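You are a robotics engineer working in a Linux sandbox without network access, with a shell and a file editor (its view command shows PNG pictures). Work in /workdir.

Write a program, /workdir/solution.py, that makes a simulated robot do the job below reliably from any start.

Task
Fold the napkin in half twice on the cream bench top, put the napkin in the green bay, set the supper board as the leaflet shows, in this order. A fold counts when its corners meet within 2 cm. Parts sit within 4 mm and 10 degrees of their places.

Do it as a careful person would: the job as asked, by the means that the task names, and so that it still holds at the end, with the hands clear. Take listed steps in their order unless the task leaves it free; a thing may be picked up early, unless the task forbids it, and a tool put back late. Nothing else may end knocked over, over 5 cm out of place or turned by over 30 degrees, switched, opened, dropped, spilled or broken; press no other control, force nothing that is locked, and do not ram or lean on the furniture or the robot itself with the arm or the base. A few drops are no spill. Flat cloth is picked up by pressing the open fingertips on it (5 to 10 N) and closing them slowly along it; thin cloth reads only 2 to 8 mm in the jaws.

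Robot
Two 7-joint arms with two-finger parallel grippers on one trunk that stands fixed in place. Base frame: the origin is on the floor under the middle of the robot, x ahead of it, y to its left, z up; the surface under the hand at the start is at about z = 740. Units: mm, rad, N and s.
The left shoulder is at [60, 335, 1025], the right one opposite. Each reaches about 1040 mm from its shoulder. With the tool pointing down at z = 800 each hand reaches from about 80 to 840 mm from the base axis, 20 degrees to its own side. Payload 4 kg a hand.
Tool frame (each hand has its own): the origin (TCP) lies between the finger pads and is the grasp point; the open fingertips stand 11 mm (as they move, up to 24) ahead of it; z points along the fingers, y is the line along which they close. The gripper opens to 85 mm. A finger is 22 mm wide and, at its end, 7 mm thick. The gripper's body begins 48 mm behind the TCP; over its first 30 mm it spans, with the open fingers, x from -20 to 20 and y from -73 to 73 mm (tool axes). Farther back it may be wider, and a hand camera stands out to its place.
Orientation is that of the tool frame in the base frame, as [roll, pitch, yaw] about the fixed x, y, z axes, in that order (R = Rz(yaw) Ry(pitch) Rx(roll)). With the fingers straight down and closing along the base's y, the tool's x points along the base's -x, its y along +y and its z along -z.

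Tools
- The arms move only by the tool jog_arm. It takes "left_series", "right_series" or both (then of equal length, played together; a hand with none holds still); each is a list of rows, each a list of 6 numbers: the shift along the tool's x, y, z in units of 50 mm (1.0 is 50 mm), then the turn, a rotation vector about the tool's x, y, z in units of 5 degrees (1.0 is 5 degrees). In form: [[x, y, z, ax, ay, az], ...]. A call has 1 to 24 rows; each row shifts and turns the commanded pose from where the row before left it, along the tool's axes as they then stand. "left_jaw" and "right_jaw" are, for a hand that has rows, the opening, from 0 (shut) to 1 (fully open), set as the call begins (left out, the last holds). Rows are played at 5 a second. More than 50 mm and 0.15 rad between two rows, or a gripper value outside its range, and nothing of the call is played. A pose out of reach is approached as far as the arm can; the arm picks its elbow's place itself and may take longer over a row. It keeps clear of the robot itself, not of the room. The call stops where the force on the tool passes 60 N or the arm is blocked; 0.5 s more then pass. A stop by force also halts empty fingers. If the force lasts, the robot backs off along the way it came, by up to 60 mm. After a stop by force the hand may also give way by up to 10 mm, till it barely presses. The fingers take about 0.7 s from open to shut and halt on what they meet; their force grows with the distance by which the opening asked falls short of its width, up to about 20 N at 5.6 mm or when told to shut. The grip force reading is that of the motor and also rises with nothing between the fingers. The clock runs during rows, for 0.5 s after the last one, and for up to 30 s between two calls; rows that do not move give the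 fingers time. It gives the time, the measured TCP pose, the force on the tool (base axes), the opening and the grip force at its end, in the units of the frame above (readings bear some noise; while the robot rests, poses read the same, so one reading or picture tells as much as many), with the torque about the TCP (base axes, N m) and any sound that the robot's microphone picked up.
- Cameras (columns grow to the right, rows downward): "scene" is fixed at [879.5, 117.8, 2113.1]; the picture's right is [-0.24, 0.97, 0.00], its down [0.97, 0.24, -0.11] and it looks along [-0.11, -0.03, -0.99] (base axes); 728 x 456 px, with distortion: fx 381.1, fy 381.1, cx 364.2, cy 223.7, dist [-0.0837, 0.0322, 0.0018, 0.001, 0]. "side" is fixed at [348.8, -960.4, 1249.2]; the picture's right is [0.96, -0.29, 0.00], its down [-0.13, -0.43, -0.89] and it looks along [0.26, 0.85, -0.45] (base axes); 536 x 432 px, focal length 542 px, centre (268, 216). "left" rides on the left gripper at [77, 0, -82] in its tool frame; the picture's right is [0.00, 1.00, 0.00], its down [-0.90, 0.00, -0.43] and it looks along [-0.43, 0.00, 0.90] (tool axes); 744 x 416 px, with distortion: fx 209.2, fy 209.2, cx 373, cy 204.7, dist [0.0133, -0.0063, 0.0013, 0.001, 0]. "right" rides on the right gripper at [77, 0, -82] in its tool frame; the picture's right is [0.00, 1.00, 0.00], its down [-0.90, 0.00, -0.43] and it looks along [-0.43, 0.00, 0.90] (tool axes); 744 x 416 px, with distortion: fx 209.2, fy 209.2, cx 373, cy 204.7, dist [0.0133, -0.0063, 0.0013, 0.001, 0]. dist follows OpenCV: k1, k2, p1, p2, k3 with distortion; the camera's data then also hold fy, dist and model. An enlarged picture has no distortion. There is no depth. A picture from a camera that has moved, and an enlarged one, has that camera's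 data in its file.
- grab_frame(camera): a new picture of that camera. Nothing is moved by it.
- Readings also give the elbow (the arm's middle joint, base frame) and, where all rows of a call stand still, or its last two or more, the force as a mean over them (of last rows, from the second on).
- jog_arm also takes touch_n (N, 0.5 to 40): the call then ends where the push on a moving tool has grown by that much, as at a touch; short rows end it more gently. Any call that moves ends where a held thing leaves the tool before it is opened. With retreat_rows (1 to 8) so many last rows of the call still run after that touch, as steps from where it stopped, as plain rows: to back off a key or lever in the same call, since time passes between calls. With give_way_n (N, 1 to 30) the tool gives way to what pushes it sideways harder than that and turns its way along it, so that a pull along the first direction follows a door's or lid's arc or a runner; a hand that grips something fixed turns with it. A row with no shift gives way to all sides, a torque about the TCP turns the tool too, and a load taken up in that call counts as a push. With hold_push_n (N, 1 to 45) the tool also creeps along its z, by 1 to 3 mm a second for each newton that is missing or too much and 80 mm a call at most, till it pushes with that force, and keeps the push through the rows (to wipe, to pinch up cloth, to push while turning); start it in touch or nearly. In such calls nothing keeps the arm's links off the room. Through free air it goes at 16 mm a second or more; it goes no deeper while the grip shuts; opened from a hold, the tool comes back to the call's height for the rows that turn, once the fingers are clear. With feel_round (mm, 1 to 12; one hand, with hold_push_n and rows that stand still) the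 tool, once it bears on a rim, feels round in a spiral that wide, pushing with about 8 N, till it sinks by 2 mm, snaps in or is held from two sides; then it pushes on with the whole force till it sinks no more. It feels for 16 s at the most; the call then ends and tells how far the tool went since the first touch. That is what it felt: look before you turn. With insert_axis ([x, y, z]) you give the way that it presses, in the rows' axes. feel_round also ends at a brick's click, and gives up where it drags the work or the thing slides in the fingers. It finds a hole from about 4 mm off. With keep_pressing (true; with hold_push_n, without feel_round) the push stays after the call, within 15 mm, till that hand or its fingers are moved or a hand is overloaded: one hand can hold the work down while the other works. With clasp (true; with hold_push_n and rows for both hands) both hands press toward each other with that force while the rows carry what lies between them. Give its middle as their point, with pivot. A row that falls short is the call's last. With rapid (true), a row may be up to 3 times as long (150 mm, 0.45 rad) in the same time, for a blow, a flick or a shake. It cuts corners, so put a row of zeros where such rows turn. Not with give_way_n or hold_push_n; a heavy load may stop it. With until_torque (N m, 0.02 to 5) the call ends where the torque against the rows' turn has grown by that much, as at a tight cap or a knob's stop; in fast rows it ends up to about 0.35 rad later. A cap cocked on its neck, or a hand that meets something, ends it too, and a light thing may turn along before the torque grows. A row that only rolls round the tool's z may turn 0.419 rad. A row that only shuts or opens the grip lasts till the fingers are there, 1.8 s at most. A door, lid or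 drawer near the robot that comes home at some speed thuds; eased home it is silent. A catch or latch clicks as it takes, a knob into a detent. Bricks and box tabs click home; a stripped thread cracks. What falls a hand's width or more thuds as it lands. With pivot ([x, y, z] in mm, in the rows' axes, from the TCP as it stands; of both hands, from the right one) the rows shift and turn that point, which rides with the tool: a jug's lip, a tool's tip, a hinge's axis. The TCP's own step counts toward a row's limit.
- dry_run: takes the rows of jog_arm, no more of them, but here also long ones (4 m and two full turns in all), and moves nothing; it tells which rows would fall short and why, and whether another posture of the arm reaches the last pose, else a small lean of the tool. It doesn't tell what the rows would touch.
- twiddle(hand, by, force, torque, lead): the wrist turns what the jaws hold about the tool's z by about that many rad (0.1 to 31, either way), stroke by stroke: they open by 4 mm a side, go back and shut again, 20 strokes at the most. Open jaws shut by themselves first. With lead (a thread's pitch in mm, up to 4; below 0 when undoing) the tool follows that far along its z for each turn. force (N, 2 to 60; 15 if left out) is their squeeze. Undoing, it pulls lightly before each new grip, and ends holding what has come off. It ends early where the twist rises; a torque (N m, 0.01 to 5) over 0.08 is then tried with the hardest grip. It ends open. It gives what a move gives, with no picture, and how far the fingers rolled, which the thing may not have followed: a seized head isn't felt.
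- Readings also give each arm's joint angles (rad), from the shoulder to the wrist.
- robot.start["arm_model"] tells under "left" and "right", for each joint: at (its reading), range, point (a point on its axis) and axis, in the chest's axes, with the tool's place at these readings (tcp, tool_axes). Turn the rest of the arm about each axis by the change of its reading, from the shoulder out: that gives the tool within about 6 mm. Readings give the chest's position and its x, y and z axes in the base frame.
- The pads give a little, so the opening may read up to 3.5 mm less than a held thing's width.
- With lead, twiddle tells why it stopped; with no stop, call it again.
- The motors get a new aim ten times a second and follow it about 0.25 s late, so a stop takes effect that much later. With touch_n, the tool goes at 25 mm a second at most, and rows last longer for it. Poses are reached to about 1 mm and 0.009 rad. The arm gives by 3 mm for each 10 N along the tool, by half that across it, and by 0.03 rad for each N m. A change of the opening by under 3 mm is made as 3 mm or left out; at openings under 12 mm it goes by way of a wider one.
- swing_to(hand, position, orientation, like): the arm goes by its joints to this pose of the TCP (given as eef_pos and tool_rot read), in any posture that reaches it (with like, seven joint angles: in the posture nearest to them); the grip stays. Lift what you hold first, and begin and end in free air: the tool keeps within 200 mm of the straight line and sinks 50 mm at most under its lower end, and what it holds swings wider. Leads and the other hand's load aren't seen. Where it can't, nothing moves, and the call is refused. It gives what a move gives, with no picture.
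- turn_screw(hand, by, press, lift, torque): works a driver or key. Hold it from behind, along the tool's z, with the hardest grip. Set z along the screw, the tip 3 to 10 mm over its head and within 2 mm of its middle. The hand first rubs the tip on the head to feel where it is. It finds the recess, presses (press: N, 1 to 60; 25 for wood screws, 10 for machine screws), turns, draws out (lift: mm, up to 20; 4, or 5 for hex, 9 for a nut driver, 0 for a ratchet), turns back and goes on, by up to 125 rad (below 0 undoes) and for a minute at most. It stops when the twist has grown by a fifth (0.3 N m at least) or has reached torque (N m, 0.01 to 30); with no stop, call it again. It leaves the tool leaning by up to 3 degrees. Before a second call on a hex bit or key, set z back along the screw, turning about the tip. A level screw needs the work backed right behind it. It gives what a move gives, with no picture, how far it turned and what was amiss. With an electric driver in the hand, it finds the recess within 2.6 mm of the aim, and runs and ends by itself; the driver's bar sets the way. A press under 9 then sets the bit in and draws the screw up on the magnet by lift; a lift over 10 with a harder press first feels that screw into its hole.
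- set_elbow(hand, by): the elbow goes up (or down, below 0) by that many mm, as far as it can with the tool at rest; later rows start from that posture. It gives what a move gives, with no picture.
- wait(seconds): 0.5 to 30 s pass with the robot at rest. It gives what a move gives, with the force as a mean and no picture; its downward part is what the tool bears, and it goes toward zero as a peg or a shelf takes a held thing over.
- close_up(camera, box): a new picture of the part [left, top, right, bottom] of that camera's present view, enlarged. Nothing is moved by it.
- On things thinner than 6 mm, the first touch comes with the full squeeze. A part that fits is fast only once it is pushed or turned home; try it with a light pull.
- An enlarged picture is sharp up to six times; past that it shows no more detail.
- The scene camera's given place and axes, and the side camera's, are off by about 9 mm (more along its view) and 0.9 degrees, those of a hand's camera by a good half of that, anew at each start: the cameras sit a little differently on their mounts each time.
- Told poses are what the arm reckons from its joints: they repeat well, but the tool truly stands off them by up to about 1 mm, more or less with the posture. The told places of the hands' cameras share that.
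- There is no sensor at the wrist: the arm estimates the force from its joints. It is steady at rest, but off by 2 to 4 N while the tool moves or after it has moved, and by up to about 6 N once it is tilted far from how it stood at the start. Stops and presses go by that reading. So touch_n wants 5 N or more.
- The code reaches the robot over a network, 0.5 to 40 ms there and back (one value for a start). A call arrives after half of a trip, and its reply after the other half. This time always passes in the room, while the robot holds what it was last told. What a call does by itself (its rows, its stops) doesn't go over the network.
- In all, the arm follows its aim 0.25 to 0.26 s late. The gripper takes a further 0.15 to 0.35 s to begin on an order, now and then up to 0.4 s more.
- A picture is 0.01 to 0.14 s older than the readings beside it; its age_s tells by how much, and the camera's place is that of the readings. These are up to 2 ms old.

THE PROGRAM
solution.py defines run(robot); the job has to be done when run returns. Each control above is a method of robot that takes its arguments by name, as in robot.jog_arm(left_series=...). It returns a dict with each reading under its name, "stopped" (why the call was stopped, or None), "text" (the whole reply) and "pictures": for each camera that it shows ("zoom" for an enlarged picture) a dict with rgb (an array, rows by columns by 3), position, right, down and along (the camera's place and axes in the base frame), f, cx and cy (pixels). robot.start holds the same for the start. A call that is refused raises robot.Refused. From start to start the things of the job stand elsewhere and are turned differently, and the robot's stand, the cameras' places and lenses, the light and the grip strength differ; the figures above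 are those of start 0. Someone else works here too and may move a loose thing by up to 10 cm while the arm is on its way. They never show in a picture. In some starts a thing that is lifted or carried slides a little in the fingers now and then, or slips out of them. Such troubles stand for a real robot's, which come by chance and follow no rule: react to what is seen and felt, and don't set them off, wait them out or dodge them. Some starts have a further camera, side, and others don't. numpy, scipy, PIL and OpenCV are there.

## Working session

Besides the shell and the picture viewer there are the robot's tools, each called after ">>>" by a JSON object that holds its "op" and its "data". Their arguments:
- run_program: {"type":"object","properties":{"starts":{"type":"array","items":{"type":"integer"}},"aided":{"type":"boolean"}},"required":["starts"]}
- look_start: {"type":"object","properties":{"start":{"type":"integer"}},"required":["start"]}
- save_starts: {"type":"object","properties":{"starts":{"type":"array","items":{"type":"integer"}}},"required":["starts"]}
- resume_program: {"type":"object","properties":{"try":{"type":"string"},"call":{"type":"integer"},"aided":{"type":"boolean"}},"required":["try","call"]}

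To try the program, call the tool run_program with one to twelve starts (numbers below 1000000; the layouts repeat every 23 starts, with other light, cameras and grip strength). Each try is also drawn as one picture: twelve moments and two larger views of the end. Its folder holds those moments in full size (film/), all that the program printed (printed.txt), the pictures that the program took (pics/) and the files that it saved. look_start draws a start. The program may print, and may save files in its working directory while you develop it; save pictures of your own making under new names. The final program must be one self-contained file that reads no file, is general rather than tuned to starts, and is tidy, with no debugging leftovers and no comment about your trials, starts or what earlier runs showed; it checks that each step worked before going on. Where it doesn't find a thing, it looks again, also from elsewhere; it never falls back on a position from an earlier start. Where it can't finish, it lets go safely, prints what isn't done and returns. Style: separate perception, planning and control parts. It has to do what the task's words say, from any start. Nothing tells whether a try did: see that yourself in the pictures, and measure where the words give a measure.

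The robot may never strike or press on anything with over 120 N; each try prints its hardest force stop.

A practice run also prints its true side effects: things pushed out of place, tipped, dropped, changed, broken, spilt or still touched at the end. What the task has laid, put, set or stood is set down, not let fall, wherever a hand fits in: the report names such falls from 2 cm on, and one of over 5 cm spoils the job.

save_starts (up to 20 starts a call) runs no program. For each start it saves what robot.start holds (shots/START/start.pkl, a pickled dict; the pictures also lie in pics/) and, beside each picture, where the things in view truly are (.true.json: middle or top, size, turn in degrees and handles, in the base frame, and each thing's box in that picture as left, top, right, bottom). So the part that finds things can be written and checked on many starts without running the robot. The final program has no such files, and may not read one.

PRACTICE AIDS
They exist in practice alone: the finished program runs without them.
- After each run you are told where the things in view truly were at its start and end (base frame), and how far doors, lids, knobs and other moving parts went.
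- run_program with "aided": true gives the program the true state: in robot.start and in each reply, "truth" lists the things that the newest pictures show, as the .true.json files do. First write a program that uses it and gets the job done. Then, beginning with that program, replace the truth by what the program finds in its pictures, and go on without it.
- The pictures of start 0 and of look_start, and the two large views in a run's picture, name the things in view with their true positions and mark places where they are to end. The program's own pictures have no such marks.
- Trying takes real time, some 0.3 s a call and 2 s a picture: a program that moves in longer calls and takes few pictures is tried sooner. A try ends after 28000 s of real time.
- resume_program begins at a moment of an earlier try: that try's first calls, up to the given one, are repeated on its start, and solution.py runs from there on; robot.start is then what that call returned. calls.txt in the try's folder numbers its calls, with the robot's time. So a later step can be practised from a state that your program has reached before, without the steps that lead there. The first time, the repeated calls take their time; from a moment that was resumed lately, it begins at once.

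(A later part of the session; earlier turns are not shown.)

```bash
cd /workdir && cmp solution.py sol_118.py && echo same && wc -l solution.py && python3 -c "import ast,sys; ast.parse(open('solution.py').read()); print('parses')" && grep -n -i -E "truth|debug|DBG|open\(|pickle|trial|start [0-9]" solution.py | head; sed -n 1,60p solution.py
```

```text
same
2671 solution.py
parses
"""Folds a napkin twice, lays it in the green bay and sets the supper board.

Parts of this file: geometry, knowledge of the things, perception, planning, control, the job.
Lengths are in mm and angles in rad. Heights named z count from the floor, others from the bench.
"""
from contextlib import suppress
from dataclasses import dataclass, replace
from itertools import permutations, product

import cv2
import numpy as np
from scipy.optimize import least_squares
from scipy.spatial.transform import Rotation

# ======================================================================================
# Geometry
# ======================================================================================

TOP = 740.0
UP = np.array([0.0, 0.0, 1.0])
HANDS = ("left", "right")
SIDES = (1, -1)     # the sign of y on each hand's side


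class Failure(Exception):
    """A step could not be done."""


class Unfolded(Failure):
    """The napkin has lost its folds."""


class Unseen(Failure):
    """A thing does not show where it was looked for."""


def other(hand):
    return HANDS[1 - HANDS.index(hand)]


def rot(vector):
    return Rotation.from_rotvec(vector).as_matrix()


def rotvec(matrix):
    return Rotation.from_matrix(matrix).as_rotvec()


def spin(angle):
    return rot(UP * angle)


def norm(vector):
    return float(np.linalg.norm(vector))


def unit(vector):
    return np.asarray(vector, float) / max(norm(vector), 1e-9)
```

```bash
cd /workdir && wc -l src/*.py && cat src/8_job_board.py
```

```text
   132 src/1_geometry.py
   128 src/2_things.py
   429 src/3_perception.py
   244 src/4_perception_cloth.py
   233 src/5_planning.py
   452 src/6_planning_cloth.py
   265 src/7_control.py
   378 src/8_job_board.py
   459 src/9_job_cloth.py
  2720 total
# ======================================================================================
# The job
# ======================================================================================

class Workplace:
    """Finds the bench and the board, and calibrates the hands' cameras on the board."""

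    def __init__(self, rig):
        self.rig = rig
        rig.rest(*HANDS)
        rough = self.search_board()
        seats = rough.out([105, 0, DECK])
        self.near, self.far = sorted(HANDS, key=lambda hand: norm(seats - rig.arms[hand].shoulder))
        self.board = self.calibrate(rough)
        self.bench = self.locate_bench()

    def search_board(self):
        rig = self.rig
        board = find_board(rig.look("scene"))
        for hand, side in ((hand, side) for side in (0.0, 0.7, -0.7) for hand in HANDS):
            if board is not None:
                return board
            spot = above(rig.arms[hand].shoulder + 650 * toward(side))
            board = find_board(rig.view_from_above(hand, spot, 520, 600))
            rig.rest(hand)
        raise Failure("the supper board was not found")

    def overview(self, hand, board):
        """A view of the whole board, from which the camera's colour cast is taken."""
        rig = self.rig
        view = rig.view_from_above(hand, board.p, 420, 200)
        rig.tints[hand] += bench_colour(view, board) - BENCH_COLOUR
        return view

    def calibrate(self, board):
        rig, hand = self.rig, self.near
        for _ in range(3):
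            views = [self.overview(hand, board)]
            board = find_board(views[0]) or board
            board, _, _ = fit_board(views, board, rig.mounts[hand], (16, 8))
            seats = board.out([105, 0, DECK])
            views += [rig.view_from_above(hand, seats, 260, 105, turn, lean)
                      for turn, lean in ((0, 0.25), (1.2, 0.1), (-1.2, 0.1))]
            board, mount, agree = fit_board(views, board, rig.mounts[hand], (12, 8, 4, 3, 2), free_mount=True)
            if agree > 700:
                break
        else:
            raise Failure("the hand's camera could not be calibrated on the board")
        rig.mounts[hand] = mount
        rig.rest(hand)
        views = [self.overview(self.far, board), rig.view_from_above(self.far, board.p, 300, 140, lean=0.3)]
        _, mount, agree = fit_board(views, board, np.zeros(6), (16, 10, 6, 3, 2), False, True)
        if agree > 250:
            rig.mounts[self.far] = mount
        rig.rest(self.far)
        return board

    def locate_bench(self):
        """The bench from the fixed camera, shifted by that camera's error at the board."""
        view = self.rig.look("scene")
        seen = find_board(view) or self.board
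        self.rig.tints["scene"] += bench_colour(view, seen) - BENCH_COLOUR
        return find_bench(view, seen).moved(self.board.p - seen.p)

    def follow_board(self, hand, point):
        """Follows the board, which is loose, in a hand's view round a point on it. Returns whether it showed."""
        view, fits = self.rig.look(hand, point + lathe(((95, 0),), 8)), []
        for reaches in ((3, 2), (12, 6, 3, 2)):
            board, _, agree = fit_board([view], self.board, self.rig.mounts[hand], reaches)
            DBG("  refit", reaches, agree, board.p - self.board.p)
            fits.append((agree, board))
            if agree > 100:
                break
        agree, board = max(fits, key=price)
        if agree > 55:
            self.board = board
        return agree > 55

    def relocate_board(self, hand):
        """Finds the board anew, wherever it has been pushed."""
        rig = self.rig
        rig.rest(other(hand))
        whole = rig.view_from_above(hand, self.board.p, 440, 290)
        board = find_board(whole) or self.board
        close = rig.view_from_above(hand, board.out([105, 0, DECK]), 280, 130, lean=0.25)
        board, _, agree = fit_board([whole, close], board, rig.mounts[hand], (16, 8, 4, 2))
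        DBG("  relocated", agree, board.p - self.board.p)
        if agree > 120:
            self.board = board


@dataclass
class Hold:
    """A part in a hand: its pose in the tool, and that pose as the hand's camera alone would have it."""
    step: Step
    plan: Transfer
    shape: Kind
    pose: Pose
    seen: Pose


class Setter:
    """Sets the loose parts on the board."""

    def __init__(self, place):
        self.place, self.rig = place, place.rig
        self.loose, self.phantoms = [], []
        self.seated = {}    # the part that each finished step has set
        self.free_spot = None

    def world(self, without=None):
        parts = [part for part in (*self.loose, *self.seated.values()) if part is not without]
        return Surroundings(self.place.bench, self.place.board, parts)

    def follow_board(self, hand, step, empty=False):
        """Keeps up with the board, and with what stands on it, near a step's seat. An empty hand may go and search for it."""
        place, before = self.place, self.place.board
        if not place.follow_board(hand, step.pose(before).p) and empty:
            back = self.rig.pose(hand)
            place.relocate_board(hand)
            self.rig.travel(hand, back)
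            self.rig.pause([hand])
        if norm(step.pose(place.board).p - step.pose(before).p) > 2:
            for part in self.seated.values():
                part.pose = place.board @ before.inverse() @ part.pose

    def add_loose(self, part):
        self.loose = [old for old in self.loose if not same_spot(old, part)] + [part]

    def note(self, view):
        """Brings the list of loose parts up to date with a view."""
        for part in find_parts(view, self.place.board):
            on_bench = np.all(np.abs(self.place.bench.into(part.pose.p)[:2]) < np.array(BENCH_SIZE) / 2 + 10)
            doubtful = part.support < 0.45 and any(same_spot(part, ghost) for ghost in self.phantoms)
            if on_bench and not doubtful and not any(same_spot(part, done) for done in self.seated.values()):
                self.add_loose(part)

    def survey(self, wanted):
        """Looks over the bench from one place after another till the wanted kinds are found."""
        board, bench = self.place.board, self.place.bench
        middle = bench.into(board.p)
        spots = ((-120, 70), (-40, -240), (-150, -120), (-100, 260), (80, -280), (0, 0), (-150, -330), (60, 300))
        for x, y in spots:
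            spot = bench.out(middle + [x, y, 0])
            hand = min(HANDS, key=lambda name: norm(spot - self.rig.arms[name].shoulder)
                       + 150 * (name != self.place.near))
            self.rig.rest(other(hand))
            self.note(self.rig.view_from_above(hand, spot, 400, 230))
            if all(sum(part.kind is kind for part in self.loose) >= wanted.count(kind) for kind in wanted):
                return

    def seat_pose(self, step):
        """Where a part belongs; one that goes on another follows that one's place."""
        pose = step.pose(self.place.board)
        if step.stacked:
            pose.p[:2] = self.seated[LEAFLET[LEAFLET.index(step) - 1]].pose.p[:2]
        return pose

    def next_stop(self, step, part):
        """The step itself; but a part that may lie askew on the board is first stood on the bench."""
        board = self.place.board
        if (self.free_spot is None or not floor_height(board, part.pose.p)
                or norm(part.pose.p - step.pose(board).p) < 2.0 or part.pose.p[2] > TOP + DECK + RIM):
            return step
        return Step(step.kind, tuple(board.into(self.free_spot.p)), play=0, turn=self.free_spot.yaw - board.yaw)

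    def sight(self, hand, part):
        """A close look at a resting part. Returns it as it lies, or None if it isn't there."""
        view = self.rig.look(hand, surround(part, 17))
        return with_star_turn(view, track_part(view, part, resting_motions(part.kind)))

    def approach(self, step):
        """Brings a hand over the part, as it lies when the hand gets there.

        Returns the part, the step that it takes next, and the plan for that.
        """
        rig, kind = self.rig, step.kind
        for _ in range(8):
            if not any(part.kind is kind for part in self.loose):
                self.survey([kind])
            part = max((part for part in self.loose if part.kind is kind),
                       key=lambda part: part.support, default=None)
            if part is None:
                break
            plan = plan_transfer(rig.arms, self.world(part), part, self.seat_pose(self.next_stop(step, part)))
            rig.rest(other(plan.hand))
            rig.travel(plan.hand, plan.grasp(part).raised(HOVER), opening=kind.grip_width + SPARE)
            rig.pause([plan.hand])
            self.loose.remove(part)
            self.note(rig.look(plan.hand, part.pose.p + lathe(((150, 0),), 8)))
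            close = self.sight(plan.hand, part)
            DBG("  approach", kind.name, plan.hand, close and (close.pose.p - part.pose.p, round(close.support, 2)))
            if close is not None:
                self.add_loose(close)
                stop, arm = self.next_stop(step, close), {plan.hand: rig.arms[plan.hand]}
                return close, stop, plan_transfer(arm, self.world(close), close, self.seat_pose(stop))
            self.phantoms.append(part)
        raise Failure(f"the {kind.name} was not found")

    def pick(self, step):
        """Takes hold of a part. Returns the hold, or None if that failed."""
        rig, kind = self.rig, step.kind
        part, stop, plan = self.approach(step)
        hand = plan.hand
        rig.travel(hand, plan.grasp(part).raised(HOVER), clear=0)
        rig.move(hand, plan.grasp(part).raised(kind.height - kind.grip_height + 10), step=30)
        rig.pause([hand])
        seen, hold = self.sight(hand, part), None
        if seen is not None and norm(seen.pose.p - part.pose.p) < 3:
            grasp = plan.grasp(part).moved((seen.pose.p - part.pose.p) / 2)
            rig.touch(hand, grasp, 2, step=4)
            if norm(rig.pose(hand).p - grasp.p) < 4:
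                for opening in closing_steps(kind):
                    rig.grip([hand], opening)
                hold = self.measure_hold(stop, plan, part)
        if hold is None:
            DBG("  pick failed", seen and seen.pose.p - part.pose.p, rig.width(hand), rig.pose(hand).p - plan.grasp(part).p)
            self.let_go(hand, kind)
            return None
        self.loose.remove(part)
        if not floor_height(self.place.board, part.pose.p):
            self.free_spot = part.pose
        return hold

    def measure_hold(self, step, plan, part):
        """How a part that still rests on its surface sits between the closed fingers."""
        rig, hand, kind = self.rig, plan.hand, part.kind
        tool = rig.pose(hand)
        if kind is not PIE and abs(rig.width(hand) + 1 - kind.grip_width) > 4:
            return None
        pose = Pose(part.pose.p, spin(plan.pick_yaw))
        shape = squeezed(kind, tool.R[:, 1] @ pose.R, rig.width(hand))
        view = rig.look(hand, surround(part, 12))
        rested = track_part(view, Part(shape, pose), resting_motions(kind))
        DBG("  hold", rig.width(hand), rig.reading[hand + "_grasp_force"], rested and (tool.R.T @ (rested.pose.p - pose.p), round(rested.support, 2)))
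        if rested is None:
            return None
        seen = fit_outlines(view, shape, rested.pose, sliding_motions(kind, tool))
        return Hold(step, plan, shape, tool.inverse() @ rested.pose, tool.inverse() @ seen.pose)

    def still_held(self, hold):
        """Looks at the part in the hand, and takes in how far it has slid."""
        rig, hand, kind = self.rig, hold.plan.hand, hold.step.kind
        rig.pause([hand])
        if kind is not PIE and rig.width(hand) < closing_steps(kind)[-1] + 3:
            DBG("  lost", rig.width(hand), (rig.pose(hand) @ hold.pose).p)
            return False
        tool = rig.pose(hand)
        before = Part(hold.shape, tool @ hold.seen)
        view = rig.look(hand, surround(before, 16))
        motions = sliding_motions(kind, tool)
        now = track_part(view, before, motions)
        if now is None:
            DBG("  lost or unseen", rig.width(hand), (rig.pose(hand) @ hold.pose).p)
            return kind is not PIE
        still = fit_outlines(view, hold.shape, before.pose, motions[1:2], (1.5, 1.0))
        slide = tool.inverse() @ now.pose @ hold.seen.inverse()
        DBG("  held", rig.width(hand), slide.out(hold.seen.p) - hold.seen.p, np.degrees(rotvec(slide.R))[1].round(1), round(now.support, 2), round(still.support, 2), TRUE(kind, tool @ hold.pose, tool))
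        if still.support < (0.85 if kind is CARROT else 0.7) * now.support:
            hold.pose, hold.seen = slide @ hold.pose, slide @ hold.seen
        return True

    def let_go(self, hand, kind):
        """Eases off, so that the fingers drag nothing as they open, and draws back."""
        rig = self.rig
        rig.move(hand, rig.pose(hand).raised(1.5))
        if kind is CARROT:      # its slot leaves the fingers no room to open
            rig.grip([hand], rig.width(hand) + 4.3)
            across = rig.pose(hand).R[:, 1]
            rig.move(hand, rig.pose(hand).moved(14 * unit(UP - across[2] * across)), step=4)
        rig.grip([hand], kind.grip_width + SPARE)
        rig.move(hand, rig.pose(hand).raised(HOVER), step=20)
        rig.pause([hand])

    def target(self, hold):
        """The tool's pose with the held part in its seat; a little short of it if the part will roll off a lower finger."""
        seat = self.seat_pose(hold.step)
        tool = Pose(seat.p, spin(seat.yaw + hold.plan.seat_turn)) @ hold.pose.inverse()
        across = tool.R[:, 1]
        return tool.moved(-np.clip(12 * across[2], -2.8, 2.8) * flat(across)) if hold.step.kind is CARROT else tool

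    def carry(self, hold):
        """Takes a part, as low as is clear, to just over its seat. Returns whether it is still held."""
        rig, hand, step = self.rig, hold.plan.hand, hold.step
        rig.move(hand, rig.pose(hand).raised(10), step=5)
        for _ in range(4):
            if not self.still_held(hold):
                return False
            start, end = rig.pose(hand), self.target(hold).raised(step.sink + 14)
            load = np.vstack([gripper_points(step.kind.grip_width), hold.pose.out(footprint(step.kind))])
            way = plan_carry(rig.arms[hand], self.world(), [start, *rig.way(hand, end)], load)
            DBG("  lift", [round(pose.out(load)[:, 2].min() - TOP) for pose in way[::2]])
            if not rig.move(hand, *way, step=30):
                break
        return self.still_held(hold)

    def lower(self, hold):
        """Lowers a part into its seat, trying a little to each side if it meets the rim."""
        rig, hand, step = self.rig, hold.plan.hand, hold.step
        for x, y in ((0, 0), (0, 0), (1, 0), (-1, 0), (0, 1), (0, -1), (2, 0), (-2, 0), (0, 0)):
            if (x, y) == (0, 0):
                rig.move(hand, self.target(hold).raised(step.sink + 14), step=10)
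                if not self.still_held(hold):
                    return
                if step in LEAFLET:
                    self.follow_board(hand, step)
            target = self.target(hold)
            target = target.moved(step.play * flat(target.R @ [x, y, 0]))
            tips = target.out(gripper_points(step.kind.grip_width))[:, 2].min() - TOP
            depth = min(5.0, tips - 0.6 - (DECK + RIM) * (step in LEAFLET))     # the fingers stay over the rims
            rig.settle(hand, target.raised(step.sink + 4), step=12)
            rig.touch(hand, target.raised(-depth), depth + 2, step=1.5 if step.sink < 10 else 2.5)
            DBG("  gap", (x, y), round(depth, 1), rig.pose(hand).p - target.p, rig.reading[hand + "_ft_force"])
            if rig.pose(hand).p[2] - target.p[2] < max(2.8, step.sink / 3) or not step.play:
                return
            rig.move(hand, rig.pose(hand).raised(3))
        rig.touch(hand, self.target(hold), 0)

    def is_seated(self, step, part, near, degrees):
        seat = step.pose(self.place.board)
        turn = wrap(part.pose.yaw - seat.yaw, step.kind.period) if step.kind.period else 0.0
        DBG("  seated", seat.into(part.pose.p), round(np.degrees(turn)), round(part.support, 2))
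        return norm(part.pose.p - seat.p) < max(near, 3.5 * step.stacked) and abs(turn) < np.radians(degrees)

    def put(self, hold, step):
        """Carries a held part to where it goes next and sets it down. Returns it as it then lies, if it is there."""
        hand = hold.plan.hand
        arrived = self.carry(hold)
        if arrived:
            self.lower(hold)
        last_seen = self.rig.pose(hand) @ hold.pose
        self.let_go(hand, step.kind)
        if arrived and hold.step is step:
            self.follow_board(hand, step, empty=True)
        part = self.sight(hand, Part(step.kind, self.seat_pose(hold.step)))
        DBG(step.kind.name, self.rig.reading["time"], part is not None)
        height = floor_height(self.place.board, last_seen.p)
        self.add_loose(part or Part(step.kind, Pose.level(last_seen.p, last_seen.yaw, height), 2.0))
        return part

    def set_part(self, step):
        part = None
        for attempt in range(9):
            hold = self.pick(step)
            if hold is not None:
                part = self.put(hold, step)
            if part is not None and self.is_seated(step, part, 3.1 + 0.12 * attempt, 7):
                self.loose = [old for old in self.loose if not same_spot(old, part)]
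                self.seated[step] = part
                return
        raise Failure(f"the {step.kind.name} could not be set in its place")

    def inspect(self):
        """Looks the board over from several sides, and gives up as loose the parts that none shows in their seats."""
        rig, hand = self.rig, self.place.near
        doubted = [step for step in LEAFLET if step.kind not in (HOLDER, CANDLE)]     # the ring vouches for these
        rig.rest(other(hand))
        for turn, lean in ((0, 0.3), (0.9, 0.15), (-0.9, 0.15)):
            if doubted:
                rig.view_from_above(hand, self.place.board.out([105, 0, DECK]), 290, 130, turn, lean)
                self.follow_board(hand, LEAFLET[0], empty=True)
                seen = [self.sight(hand, self.seated[step]) for step in doubted]
                doubted = [step for step, part in zip(doubted, seen) if part is None or not self.is_seated(step, part, 3.7, 9)]
                DBG("INSPECT", [step.kind.name for step in doubted])
        for step in doubted:
            self.add_loose(self.seated.pop(step))

    def set_board(self):
        for _ in range(3):
            for step in LEAFLET:
                if step not in self.seated:
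                    self.set_part(step)
            self.inspect()
            if len(self.seated) == len(LEAFLET):
                return
        raise Failure("a part does not stay in its place")
```

```bash
cd /workdir && cat lg.py | head -40; ls -d runs/* try* 2>/dev/null | tail -5; ls | head -80; cat src/2_things.py
```

```text
import sys,re,glob,json
import numpy as np
# lg.py run [starts] : compact history of the face-grasp job
def C(l):
    m=re.findall(r'\[\[-?\d+,-?\d+,-?\d+\].*\]\]',l); return np.array(json.loads(m[-1])) if m else None
def mx(c): return int(max(np.linalg.norm(a-b) for a in c for b in c))
def near(c): return '/'.join('%d,%d'%(q[0],q[2]) for q in c if q[0]<5)
def nums(s): return ','.join(str(int(float(x))) for x in s.split())
for d in sorted(glob.glob(f'runs/{sys.argv[1]}_start*'),key=lambda d:int(d.split('start')[1])):
    s=d.split('start')[1]
    if len(sys.argv)>2 and s not in sys.argv[2:]: continue
    out=[]
    for l in open(d+'/log.txt').read().split('\n'):
        w=l.split()
        if not w: continue
        c=C(l)
        if w[0]=='pull': out.append('pull')
        elif w[0]=='pinch' and w[2]=='0.0,': out.append('MISS')
        elif w[0]=='slide': out.append('sl%d'%l.count(':'))
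        elif w[0]=='hem': out.append('h['+nums(re.findall(r'\]\] \[([^\]]*)\]',l)[0])+']'+('<'+near(c)+'>' if c is not None else ''))
        elif w[0]=='shut': out.append('W'+'/'.join(re.findall(r'\((\d+\.\d), array',l))+('<'+near(c)+'>' if c is not None else ''))
        elif w[0]=='lower': out.append('L['+nums(re.findall(r'\]\] \[([^\]]*)\]',l)[0])+']')
        elif w[0]=='FOLD1':
            g=''
            if c is not None: D=np.linalg.norm(c[:,None]-c,axis=2); g='=%d/%d'%min(((D[0,1],D[2,3]),(D[0,3],D[1,2])),key=sum)
            out.append('\n    F1@%s[%s]%s'%(w[1],nums(l.split('[')[1].split(']')[0]),g))
        elif w[0]=='FOLD2': out.append('\n    F2@%s[%s]%s'%(w[1],nums(l.split('[')[1].split(']')[0]),'=%d'%mx(c) if c is not None else ''))
        elif w[0] in('TAKEN','PEEL','TURNED','DONE'): out.append(w[0][:2]+'@'+w[1])
        elif w[0]=='diamond': out.append('dia(%s)'%','.join(w[2:5])+('<'+near(c)+'>' if c is not None else ''))
        elif w[:2]==['over','bay']: out.append('ob'+w[3])
        elif w[0]=='delivery': out.append('del:'+w[1][0]+w[2])
        elif w[:2]==['in','bay']: out.append('BAY'+l.split(w[2],1)[1].split('[[')[0].replace('  ',' ')+('=%d'%mx(c) if c is not None else ''))
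        elif w[0]=='at' and max(int(x) for x in re.findall(r'\((\d+), \d+\.\d\)',l))>8: out.append('!at'+l.strip()[2:40])
        elif w[0]=='not' or 'STOP' in l or w[0]=='short' or l.startswith('the ') or l.startswith('no '): out.append('!'+l.strip()[:44])
    print(s,' '.join(out))
runs/118_start131
runs/118_start132
runs/118_start133
runs/118_start134
runs/118_start135
__pycache__
cal031.pkl
cal036.pkl
cl.sh
clothlib.py
cm.py
cz.py
dev.py
dev_board.py
dev_carrot.py
dev_cloth.py
dev_full.py
dev_load.py
devlib.py
e105.py
e112.py
e115.py
e116.py
e52.py
e55.py
e56.py
e57.py
e62.py
e63.py
e64.py
e67.py
e69.py
e70.py
e71.py
e72.py
e73.py
e74.py
e75.py
e76.py
e78.py
e80.py
e82.py
e83.py
e84.py
e85.py
e88.py
e90.py
e99.py
ed.py
ex.py
exp.py
exp_fold2.py
facelib.py
final.py
geo.py
lg.py
lib0.py
log.txt
lx.sh
mk.sh
mont.py
om.py
p1.py
p2.py
p3.py
p4.py
p5.py
p6.py
pics
pk.py
runs
shots
sol_097.py
sol_118.py
solution.py
src
src_073
src_077
src_079
src_082
src_085
src_086
src_088
src_091
# ======================================================================================
# Knowledge of the things
# ======================================================================================

BENCH_SIZE = (700.0, 1200.0)
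BENCH_COLOUR = (0.09, 0.13)

SIDE = 314.0        # of the napkin
CELL = SIDE / 8     # between its white lines
HEM = 37.0          # from the last of them to its edge
HALF_FOLDED = 150.5     # from a fold to the edges that meet
STRIP = (HALF_FOLDED, 308.0)
SQUARE = (HALF_FOLDED, HALF_FOLDED)
DIAGONAL = SIDE * np.sqrt(2)
SQUARE_DIAGONAL = HALF_FOLDED * np.sqrt(2)
INSET = 33.0        # how far within a corner it is pinched

# The board's x runs from the bay to the seats, its y away from the carrot's slot.
BOARD_HALF = (205.0, 108.0)
DECK = 12.0
RIM = 4.0
BAY_MIDDLE = (-100.0, 0.0, DECK)
BAY_HALF = 96.5
BAY_WALL = 26.0
SEAT_RINGS = ((50, 68, 24.3), (160, 68, 23.3), (105, 35, 16.8), (50, -12, 23.3), (160, -12, 23.3))
SLOT = (105, -78, 60.0, 15.5)
SOCKET_FLOOR = 18.0
SOCKET_TOP = 34.0


@dataclass(frozen=True, eq=False)
class Kind:
    """A sort of loose part. Its frame stands on the surface under it, with z up."""
    name: str
    colour: str
    pieces: tuple               # convex sets of points whose outlines show; the first has the colour
    radius: float
    height: float
    grip_width: float = 0.0
    grip_height: float = 0.0    # how far down the fingertips go
    fill: tuple = (0.7, 1.0)    # least and greatest share of the first piece that has the colour
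    gap: float = 3.0            # how far apart the scraps of that colour lie
    proof: float = 0.45         # the share of its outlines that a picture has to bear out
    period: float = 0.0         # the turn after which it looks the same; 0 if any turn will do
    star: tuple = ()            # radius, height and bearing of a point of its stars


def turned(*profiles):
    return tuple(lathe(profile) for profile in profiles)


def carrot_points():
    """The carrot on its side, pointing along x, about the middle of its length."""
    points = lathe(((7.0, -54.5), (13.0, -47.5), (6.1, 49.0), (2.6, 54.5)))
    return points[:, [2, 0, 1]] @ rot([0, 0.072, 0]).T + [0, 0, 9.3]


CLEMENTINE = Kind("clementine", "orange",
                  turned([(24 * np.cos(t), 19.3 + 21.3 * np.sin(t)) for t in np.linspace(-1.2, 1.3, 21)]),
                  24.5, 40, 49, 11, proof=0.3)
PIE = Kind("mince pie", "filling", turned([(20.6, 22.7)], [(27, 18), (27.3, 19.7), (26.3, 20.4)]),
           27.5, 23, 55, 8, fill=(0.25, 0.8), gap=7, period=2 * np.pi / 5, star=(14.5, 23, np.pi / 2))
CARROT = Kind("carrot", "orange", (carrot_points(),), 13, 26, 21, 4, period=2 * np.pi)
HOLDER = Kind("candle holder", "gold",
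              turned([(22.2, 0.5), (22.2, 4.8), (11.8, 33.8)], [(11.8, 33.8)], [(8.2, 33.8)],
                     [(11.8, 17.7), (11.8, 33.8)]),
              22.5, SOCKET_TOP, 24, 14, fill=(0.5, 1.0), proof=0.25)
CANDLE = Kind("candle", "green", turned([(7.8, 0.3), (7.8, 45.6), (3.2, 51.6)]), 8, 58, 16, 25, proof=0.25)
RING = Kind("candle ring", "red", turned([(15.7, 0), (15.7, 8.8)], [(8.6, 8.8)]),
            16, 9, 32, 1.5, fill=(0.25, 0.88), gap=9, period=np.pi / 3, star=(12.3, 9, 0))
BOTTLE = Kind("milk bottle", "red",
              turned([(15.2, 81.5), (15.2, 90.7), (14.2, 91.7)], [(23.3, 0), (23.3, 55.6)]),
              23.5, 92, 31, 74, fill=(0.88, 1.0))
REST = Kind("candle rest", "brown", turned([(20, 0), (20, 16)], [(8.5, 16)]), 20, 16, fill=(0.6, 1.0))
KINDS = (CLEMENTINE, PIE, CARROT, HOLDER, CANDLE, RING, BOTTLE, REST)


@dataclass(frozen=True, eq=False)
class Step:
    """A part and where it goes, in the board's frame."""
    kind: Kind
    seat: tuple
    sink: float = RIM       # how deep it sinks into its seat
    play: float = 1.5       # how far to try to each side if it meets the rim
    stacked: bool = False   # whether it goes on the part before it
    turn: float = 0.0

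    def pose(self, board):
        return board @ Pose(np.array(self.seat, float), spin(self.turn))


LEAFLET = (Step(CLEMENTINE, (105, 35, DECK)),
           Step(PIE, (50, -12, DECK)),
           Step(PIE, (160, -12, DECK)),
           Step(CARROT, (105, -78, DECK), play=0),
           Step(HOLDER, (160, 68, DECK)),
           Step(CANDLE, (160, 68, DECK + SOCKET_FLOOR), SOCKET_TOP - SOCKET_FLOOR, 0.8, True),
           Step(RING, (160, 68, DECK + SOCKET_TOP), SOCKET_FLOOR + CANDLE.height - SOCKET_TOP, 0.9, True),
           Step(BOTTLE, (50, 68, DECK)))


@dataclass(eq=False)
class Part:
    kind: Kind
    pose: Pose
    support: float = 0.0    # the share of its outlines that the picture bears out


def same_spot(part, second):
    return norm(flat(part.pose.p - second.pose.p)) < 0.8 * (part.kind.radius + second.kind.radius)


def footprint(kind):
    """Points round the underside of a part."""
    return kind.pieces[0][::6] if kind is CARROT else lathe(((kind.radius, 0),), 12)


def closing_steps(kind):
    """The openings by which the fingers close on a part; a pie takes only a slow, light squeeze."""
    return (58.0, 54.5, 51.2, 48.0) if kind is PIE else (kind.grip_width - 10,)


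def squeezed(kind, axis, width):
    """The shape of a part between fingers that close along this axis: a pie gives, the others don't."""
    give = max(0.0, 1 - (width + 1.5) / kind.grip_width) if kind is PIE else 0.0
    return replace(kind, pieces=tuple(piece - give * np.outer(piece @ axis, axis) for piece in kind.pieces))
```

```bash
cd /workdir && cat src/5_planning.py; cat dev_full.py; cat mk.sh
```

```text
# ======================================================================================
# Planning
# ======================================================================================

OPENING = 85.0
WRIST = 310.0       # from the TCP back to the wrist
REACH = 715.0       # the farthest that the wrist should be from the shoulder
PAD = 11.0          # half a finger's width
HOVER = 75.0        # how far over its grasp a hand stops to look
SPARE = 12.0        # how much wider than a part the fingers open


def price(option):
    """The figure that an option is rated by, which comes first in it."""
    return option[0]


def tip_length(opening):
    """How far the fingertips stand ahead of the TCP."""
    return float(np.interp(opening, (0, 25, 42, 64, 85), (23.9, 23.9, 22.0, 17.6, 11.0)))


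def tool_axes(side, lean=0.0, roll=0.0):
    """Fingers down and the camera toward `side`; a lean points the fingers that way too."""
    return spin(side) @ rot([roll, 0, 0]) @ rot([0, -lean, 0]) @ np.diag([1.0, -1.0, -1.0])


class Arm:
    """What an arm can reach."""

    def __init__(self, model, chest):
        self.shoulder = np.array(model["point"][1]) + chest
        self.pan_sign = np.sign(model["axis"][0][2])
        self.roll_sign = np.sign(np.dot(model["axis"][6], model["tool_axes"][2]))

    def stretch(self, pose):
        return norm(pose.out([0, 0, -WRIST]) - self.shoulder)

    def reaches(self, *poses):
        return all(self.stretch(pose) < REACH for pose in poses)

    def outward(self, point):
        return bearing(point - self.shoulder)

    def span(self, points):
        return np.linalg.norm((points - self.shoulder)[..., :2], axis=-1)

    def posture(self, pose):
        """Rough joint angles for a pose, from which each joint has room: the elbow up and a little out.

        For a tool that is near level the forearm rolls outward, so that the wrist bends sideways.
        """
        level = 1 + pose.R[2, 2]
        pan = self.pan_sign * self.outward(pose.out([0, 0, -WRIST]))
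        return [float(angle) for angle in (pan - 0.3, 0.8, -0.4, 1.8, 0.3 + 1.8 * level, 1.0, 0.0)]

    def way(self, start, goal, last_joint):
        """Poses from start to goal that roll the wrist the way which keeps it off its stops."""
        change = Rotation.from_matrix(start.R.T @ goal.R).as_quat()
        twist = wrap(2 * np.arctan2(change[2], change[3]))
        swing = rotvec(start.R.T @ goal.R @ spin(-twist))
        drift = wrap(self.outward(goal.p) - self.outward(start.p))
        twist = min((twist, twist - np.sign(twist) * 2 * np.pi),
                    key=lambda turn: abs(last_joint + self.roll_sign * (turn + drift)))
        count = int(1 + np.hypot(twist, norm(swing)) / 0.28)
        return [Pose(start.p + share * (goal.p - start.p), start.R @ rot(share * swing) @ spin(share * twist))
                for share in np.arange(1, count + 1) / count]

    def rest_pose(self, lean=0.2):
        """A pose out of the way. The wrist stays where it is for any lean, and is about straight at 1.3."""
        side = np.sign(self.shoulder[1]) * 0.75
        return Pose(above(self.shoulder + 308 * toward(side), 664), tool_axes(side, lean)).along(0, 0, WRIST)

    def vantage(self, camera, point, distance, turn=0.0, lean=0.44, aim=0.12):
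        """A tool pose whose camera faces the point from about this far, leaning as much as it must."""
        side = self.outward(point)
        for extra in np.arange(0, 0.9, 0.04):
            axes = rot(-(lean + extra) * toward(side + np.pi / 2)) @ tool_axes(side + turn)
            sight = axes @ camera.R @ unit([0, -aim, 1])
            pose = Pose(point - distance * sight - axes @ camera.p, axes)
            if self.reaches(pose):
                break
        while not self.reaches(pose):
            pose = pose.moved(-10 * toward(side))
        return pose


def gripper_points(opening):
    """Points on the outside of the fingers, the gripper's body and the camera, in the tool frame."""
    tip, half = tip_length(opening), opening / 2
    sections = [(PAD, half, tip), (PAD, half + 7, tip), (PAD, half + 12, tip - 12), (PAD, half + 13, tip - 30),
                (18, half + 28, tip - 48), (20, 25, -48), (20, 73, -55), (38, 60, -90)]
    points = [(sx * x, sy * y, z) for x, y, z in sections for sx in (-1, 0, 1) for sy in (-1, 1)]
    points += [(x, y, z) for x, z in ((50, -72), (75, -64), (100, -72)) for y in (-24, 0, 24)]
    return np.array(points, float)


def columns(part):
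    """Rows of x, y, radius and top z of upright cylinders that hold a part."""
    kind, pose = part.kind, part.pose
    if kind is CARROT:
        centres = pose.out([(x, 0, 9) for x in np.linspace(-45, 45, 7)])
        return np.c_[centres[:, :2], np.linspace(15, 10, 7), centres[:, 2] + np.linspace(17, 7, 7)]
    centres = pose.out([(0, 0, h) for h in np.linspace(0, kind.height, 4)])
    top = centres[:, 2].max() + kind.radius * norm(pose.R[:2, 2])
    return np.c_[centres[:, :2], np.full(4, kind.radius), np.full(4, top)]


class Surroundings:
    """The things that a hand has to keep clear of."""

    def __init__(self, bench, board, parts):
        self.bench, self.board = bench, board
        self.columns = np.vstack([np.array([[0.0, 0.0, 0.0, 0.0]])] + [columns(part) for part in parts])

    def gaps(self, points, deck):
        """How far each point lies beside, and how far over, each part, the board (up to `deck`) and its bay."""
        local = self.board.into(points)
        aside = [np.linalg.norm(points[:, None, :2] - self.columns[:, :2], axis=2) - self.columns[:, 2],
                 (np.abs(local[:, :2]) - BOARD_HALF).max(1), np.abs(local[:, :2] - BAY_MIDDLE[:2]).max(1) - BAY_HALF - 6]
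        return np.column_stack(aside), points[:, 2:] - np.r_[self.columns[:, 3], TOP + deck, TOP + BAY_WALL + 6]

    def clearance(self, points):
        return float(np.maximum(*self.gaps(points, DECK - 4)).min())

    def lift(self, points, margin=13.0):
        """How much these points must rise to pass clear of everything."""
        aside, over = self.gaps(points, DECK + RIM)
        return float(np.max(margin - over[aside < margin], initial=0.0))

    def cost(self, points):
        """Grows as the points come near a thing, or near the leaflet at the back of the bench."""
        local = self.bench.into(points)
        beyond = max(0.0, np.max(local[:, 0] - 0.3 * local[:, 2]) - 30)
        clearance = self.clearance(points)
        return 0.03 * max(0.0, 12 - clearance) + 0.5 * max(0.0, 3 - clearance) + 0.01 * beyond


def grip_on(kind, side, lean, roll=0.0):
    """The tool's pose in a part's frame when it holds that part."""
    axes = tool_axes(side, lean, roll)
    tip = tip_length(kind.grip_width)
    contact = np.array([-np.clip(20 * np.sin(lean), -5, 5), 0, tip - 4])
    if kind is CARROT:
        pose = Pose(np.array([-4.0, 0, 9.6]) - axes @ contact, axes)
    else:
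        pose = Pose(-axes @ contact, axes)
    lowest = pose.out(gripper_points(kind.grip_width + SPARE * (kind is CARROT))[:12])[:, 2].min()
    if kind is CARROT:
        return pose.raised(np.clip(1.5 - lowest, -2, 2))
    return pose.raised(kind.grip_height - lowest)


@dataclass
class Transfer:
    """How a part is taken to its seat: by which hand and grip, and how it is turned at each end."""
    kind: Kind
    hand: str
    grip: Pose
    pick_yaw: float
    seat_turn: float

    def grasp(self, part):
        return Pose(part.pose.p, spin(self.pick_yaw)) @ self.grip


def plan_transfer(arms, world, part, seat):
    """The plainest way to take a part to its seat that is within reach and clear of other things."""
    kind = part.kind
    points = gripper_points(kind.grip_width + SPARE)
    if kind is CARROT:
        grips = [(side, lean, roll) for side in (0, np.pi) for lean in np.radians(np.arange(-30, 41, 10))
                 for roll in np.radians(np.arange(-30, 31, 5))]
    else:
        grips = [(0, lean, 0) for lean in np.radians(np.arange(0, 41, 4))]

    def rate(arm, grip, spot, yaw):
        tool = Pose(spot, spin(yaw)) @ grip
        off = wrap(tool.yaw - arm.outward(spot))
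        if abs(off) > 2.4 or not arm.reaches(tool, tool.raised(70)):
            return np.inf
        return 0.12 * off ** 2 + world.cost(tool.out(points))

    best, best_cost = None, np.inf
    for side, lean, roll in sorted(grips, key=lambda grip: abs(grip[1]) + 3 * abs(grip[2])):
        effort = abs(lean) + 3 * abs(roll)
        if effort > best_cost:
            break
        grip = grip_on(kind, side, lean, roll)
        for hand, arm in arms.items():
            turns = [0.0] if kind is CARROT else np.radians(np.arange(0, 360, 6))
            picks = [rate(arm, grip, part.pose.p, part.pose.yaw + turn) for turn in turns]
            places = [rate(arm, grip, seat.p, seat.yaw + turn) for turn in turns]
            costs = effort + np.add.outer(picks, places)
            if kind.period:
                costs[np.abs(wrap(np.subtract.outer(turns, turns), kind.period)) > 0.01] = np.inf
            pick, place = np.unravel_index(np.argmin(costs), costs.shape)
            if costs[pick, place] < best_cost:
                best_cost = costs[pick, place]
                best = Transfer(kind, hand, grip, part.pose.yaw + turns[pick], turns[place])
    if best is None:
        raise Failure(f"the {kind.name} is out of reach")
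    return best


def plan_carry(arm, world, turning, load):
    """The tool's poses that take a load from the first to the last of the `turning` poses, with their turns.

    The way goes round or over what stands between, as low as may be, since the load may slip out.
    """
    start, end = turning[0], turning[-1]
    floor = start.p[2] + TOP + 18 - start.out(load)[:, 2].min()
    options = []
    for via in [(start.p + end.p) / 2] + [end.p + reach * toward(turn * np.pi / 6) for reach in (120, 220) for turn in range(12)]:
        corners = np.array([flat(start.p), flat(via), flat(end.p)])
        ends = np.r_[0, np.cumsum(np.linalg.norm(np.diff(corners, axis=0), axis=1))]
        shares = np.linspace(0, 1, int(ends[-1] / 20) + len(turning))
        poses = []
        for share in shares:
            index, rest = divmod(min(share, 1 - 1e-9) * (len(turning) - 1), 1)
            point = [np.interp(share * ends[-1], ends, axis) for axis in corners.T]
            poses.append(Pose(point + floor * UP, turning[int(index)].blend(turning[int(index) + 1], rest).R))
        lifts = np.array([world.lift(pose.out(load)) for pose in poses])
        lifts[-1] = max(lifts[-1], end.p[2] - floor)
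        lifts = (lifts - np.maximum(np.abs(shares - shares[:, None]) * ends[-1] - 20, 0)).max(1)
        poses = [pose.raised(lift) for pose, lift in zip(poses, lifts)]
        brink = np.abs(world.bench.into([pose.p for pose in poses])[:, :2]) - np.divide(BENCH_SIZE, 2) + 50
        trouble = (np.maximum(brink, 0).sum(1) + [max(0.0, arm.stretch(pose) - REACH) for pose in poses]
                   + [100 * world.cost(pose.out(load)) for pose in poses])
        options.append((ends[-1] * np.mean(12 + lifts + 4 * trouble), poses + [end]))
    return min(options, key=price)[1]


plain_run = run
def run(robot):
    LIMIT[0] = 1500
    plain_run(Spy(robot)); DBG('END', Spy.me.n, Spy.me.time)
cat src/[1-9]*.py devlib.py "$@" > solution.py; python3 -m py_compile solution.py
```

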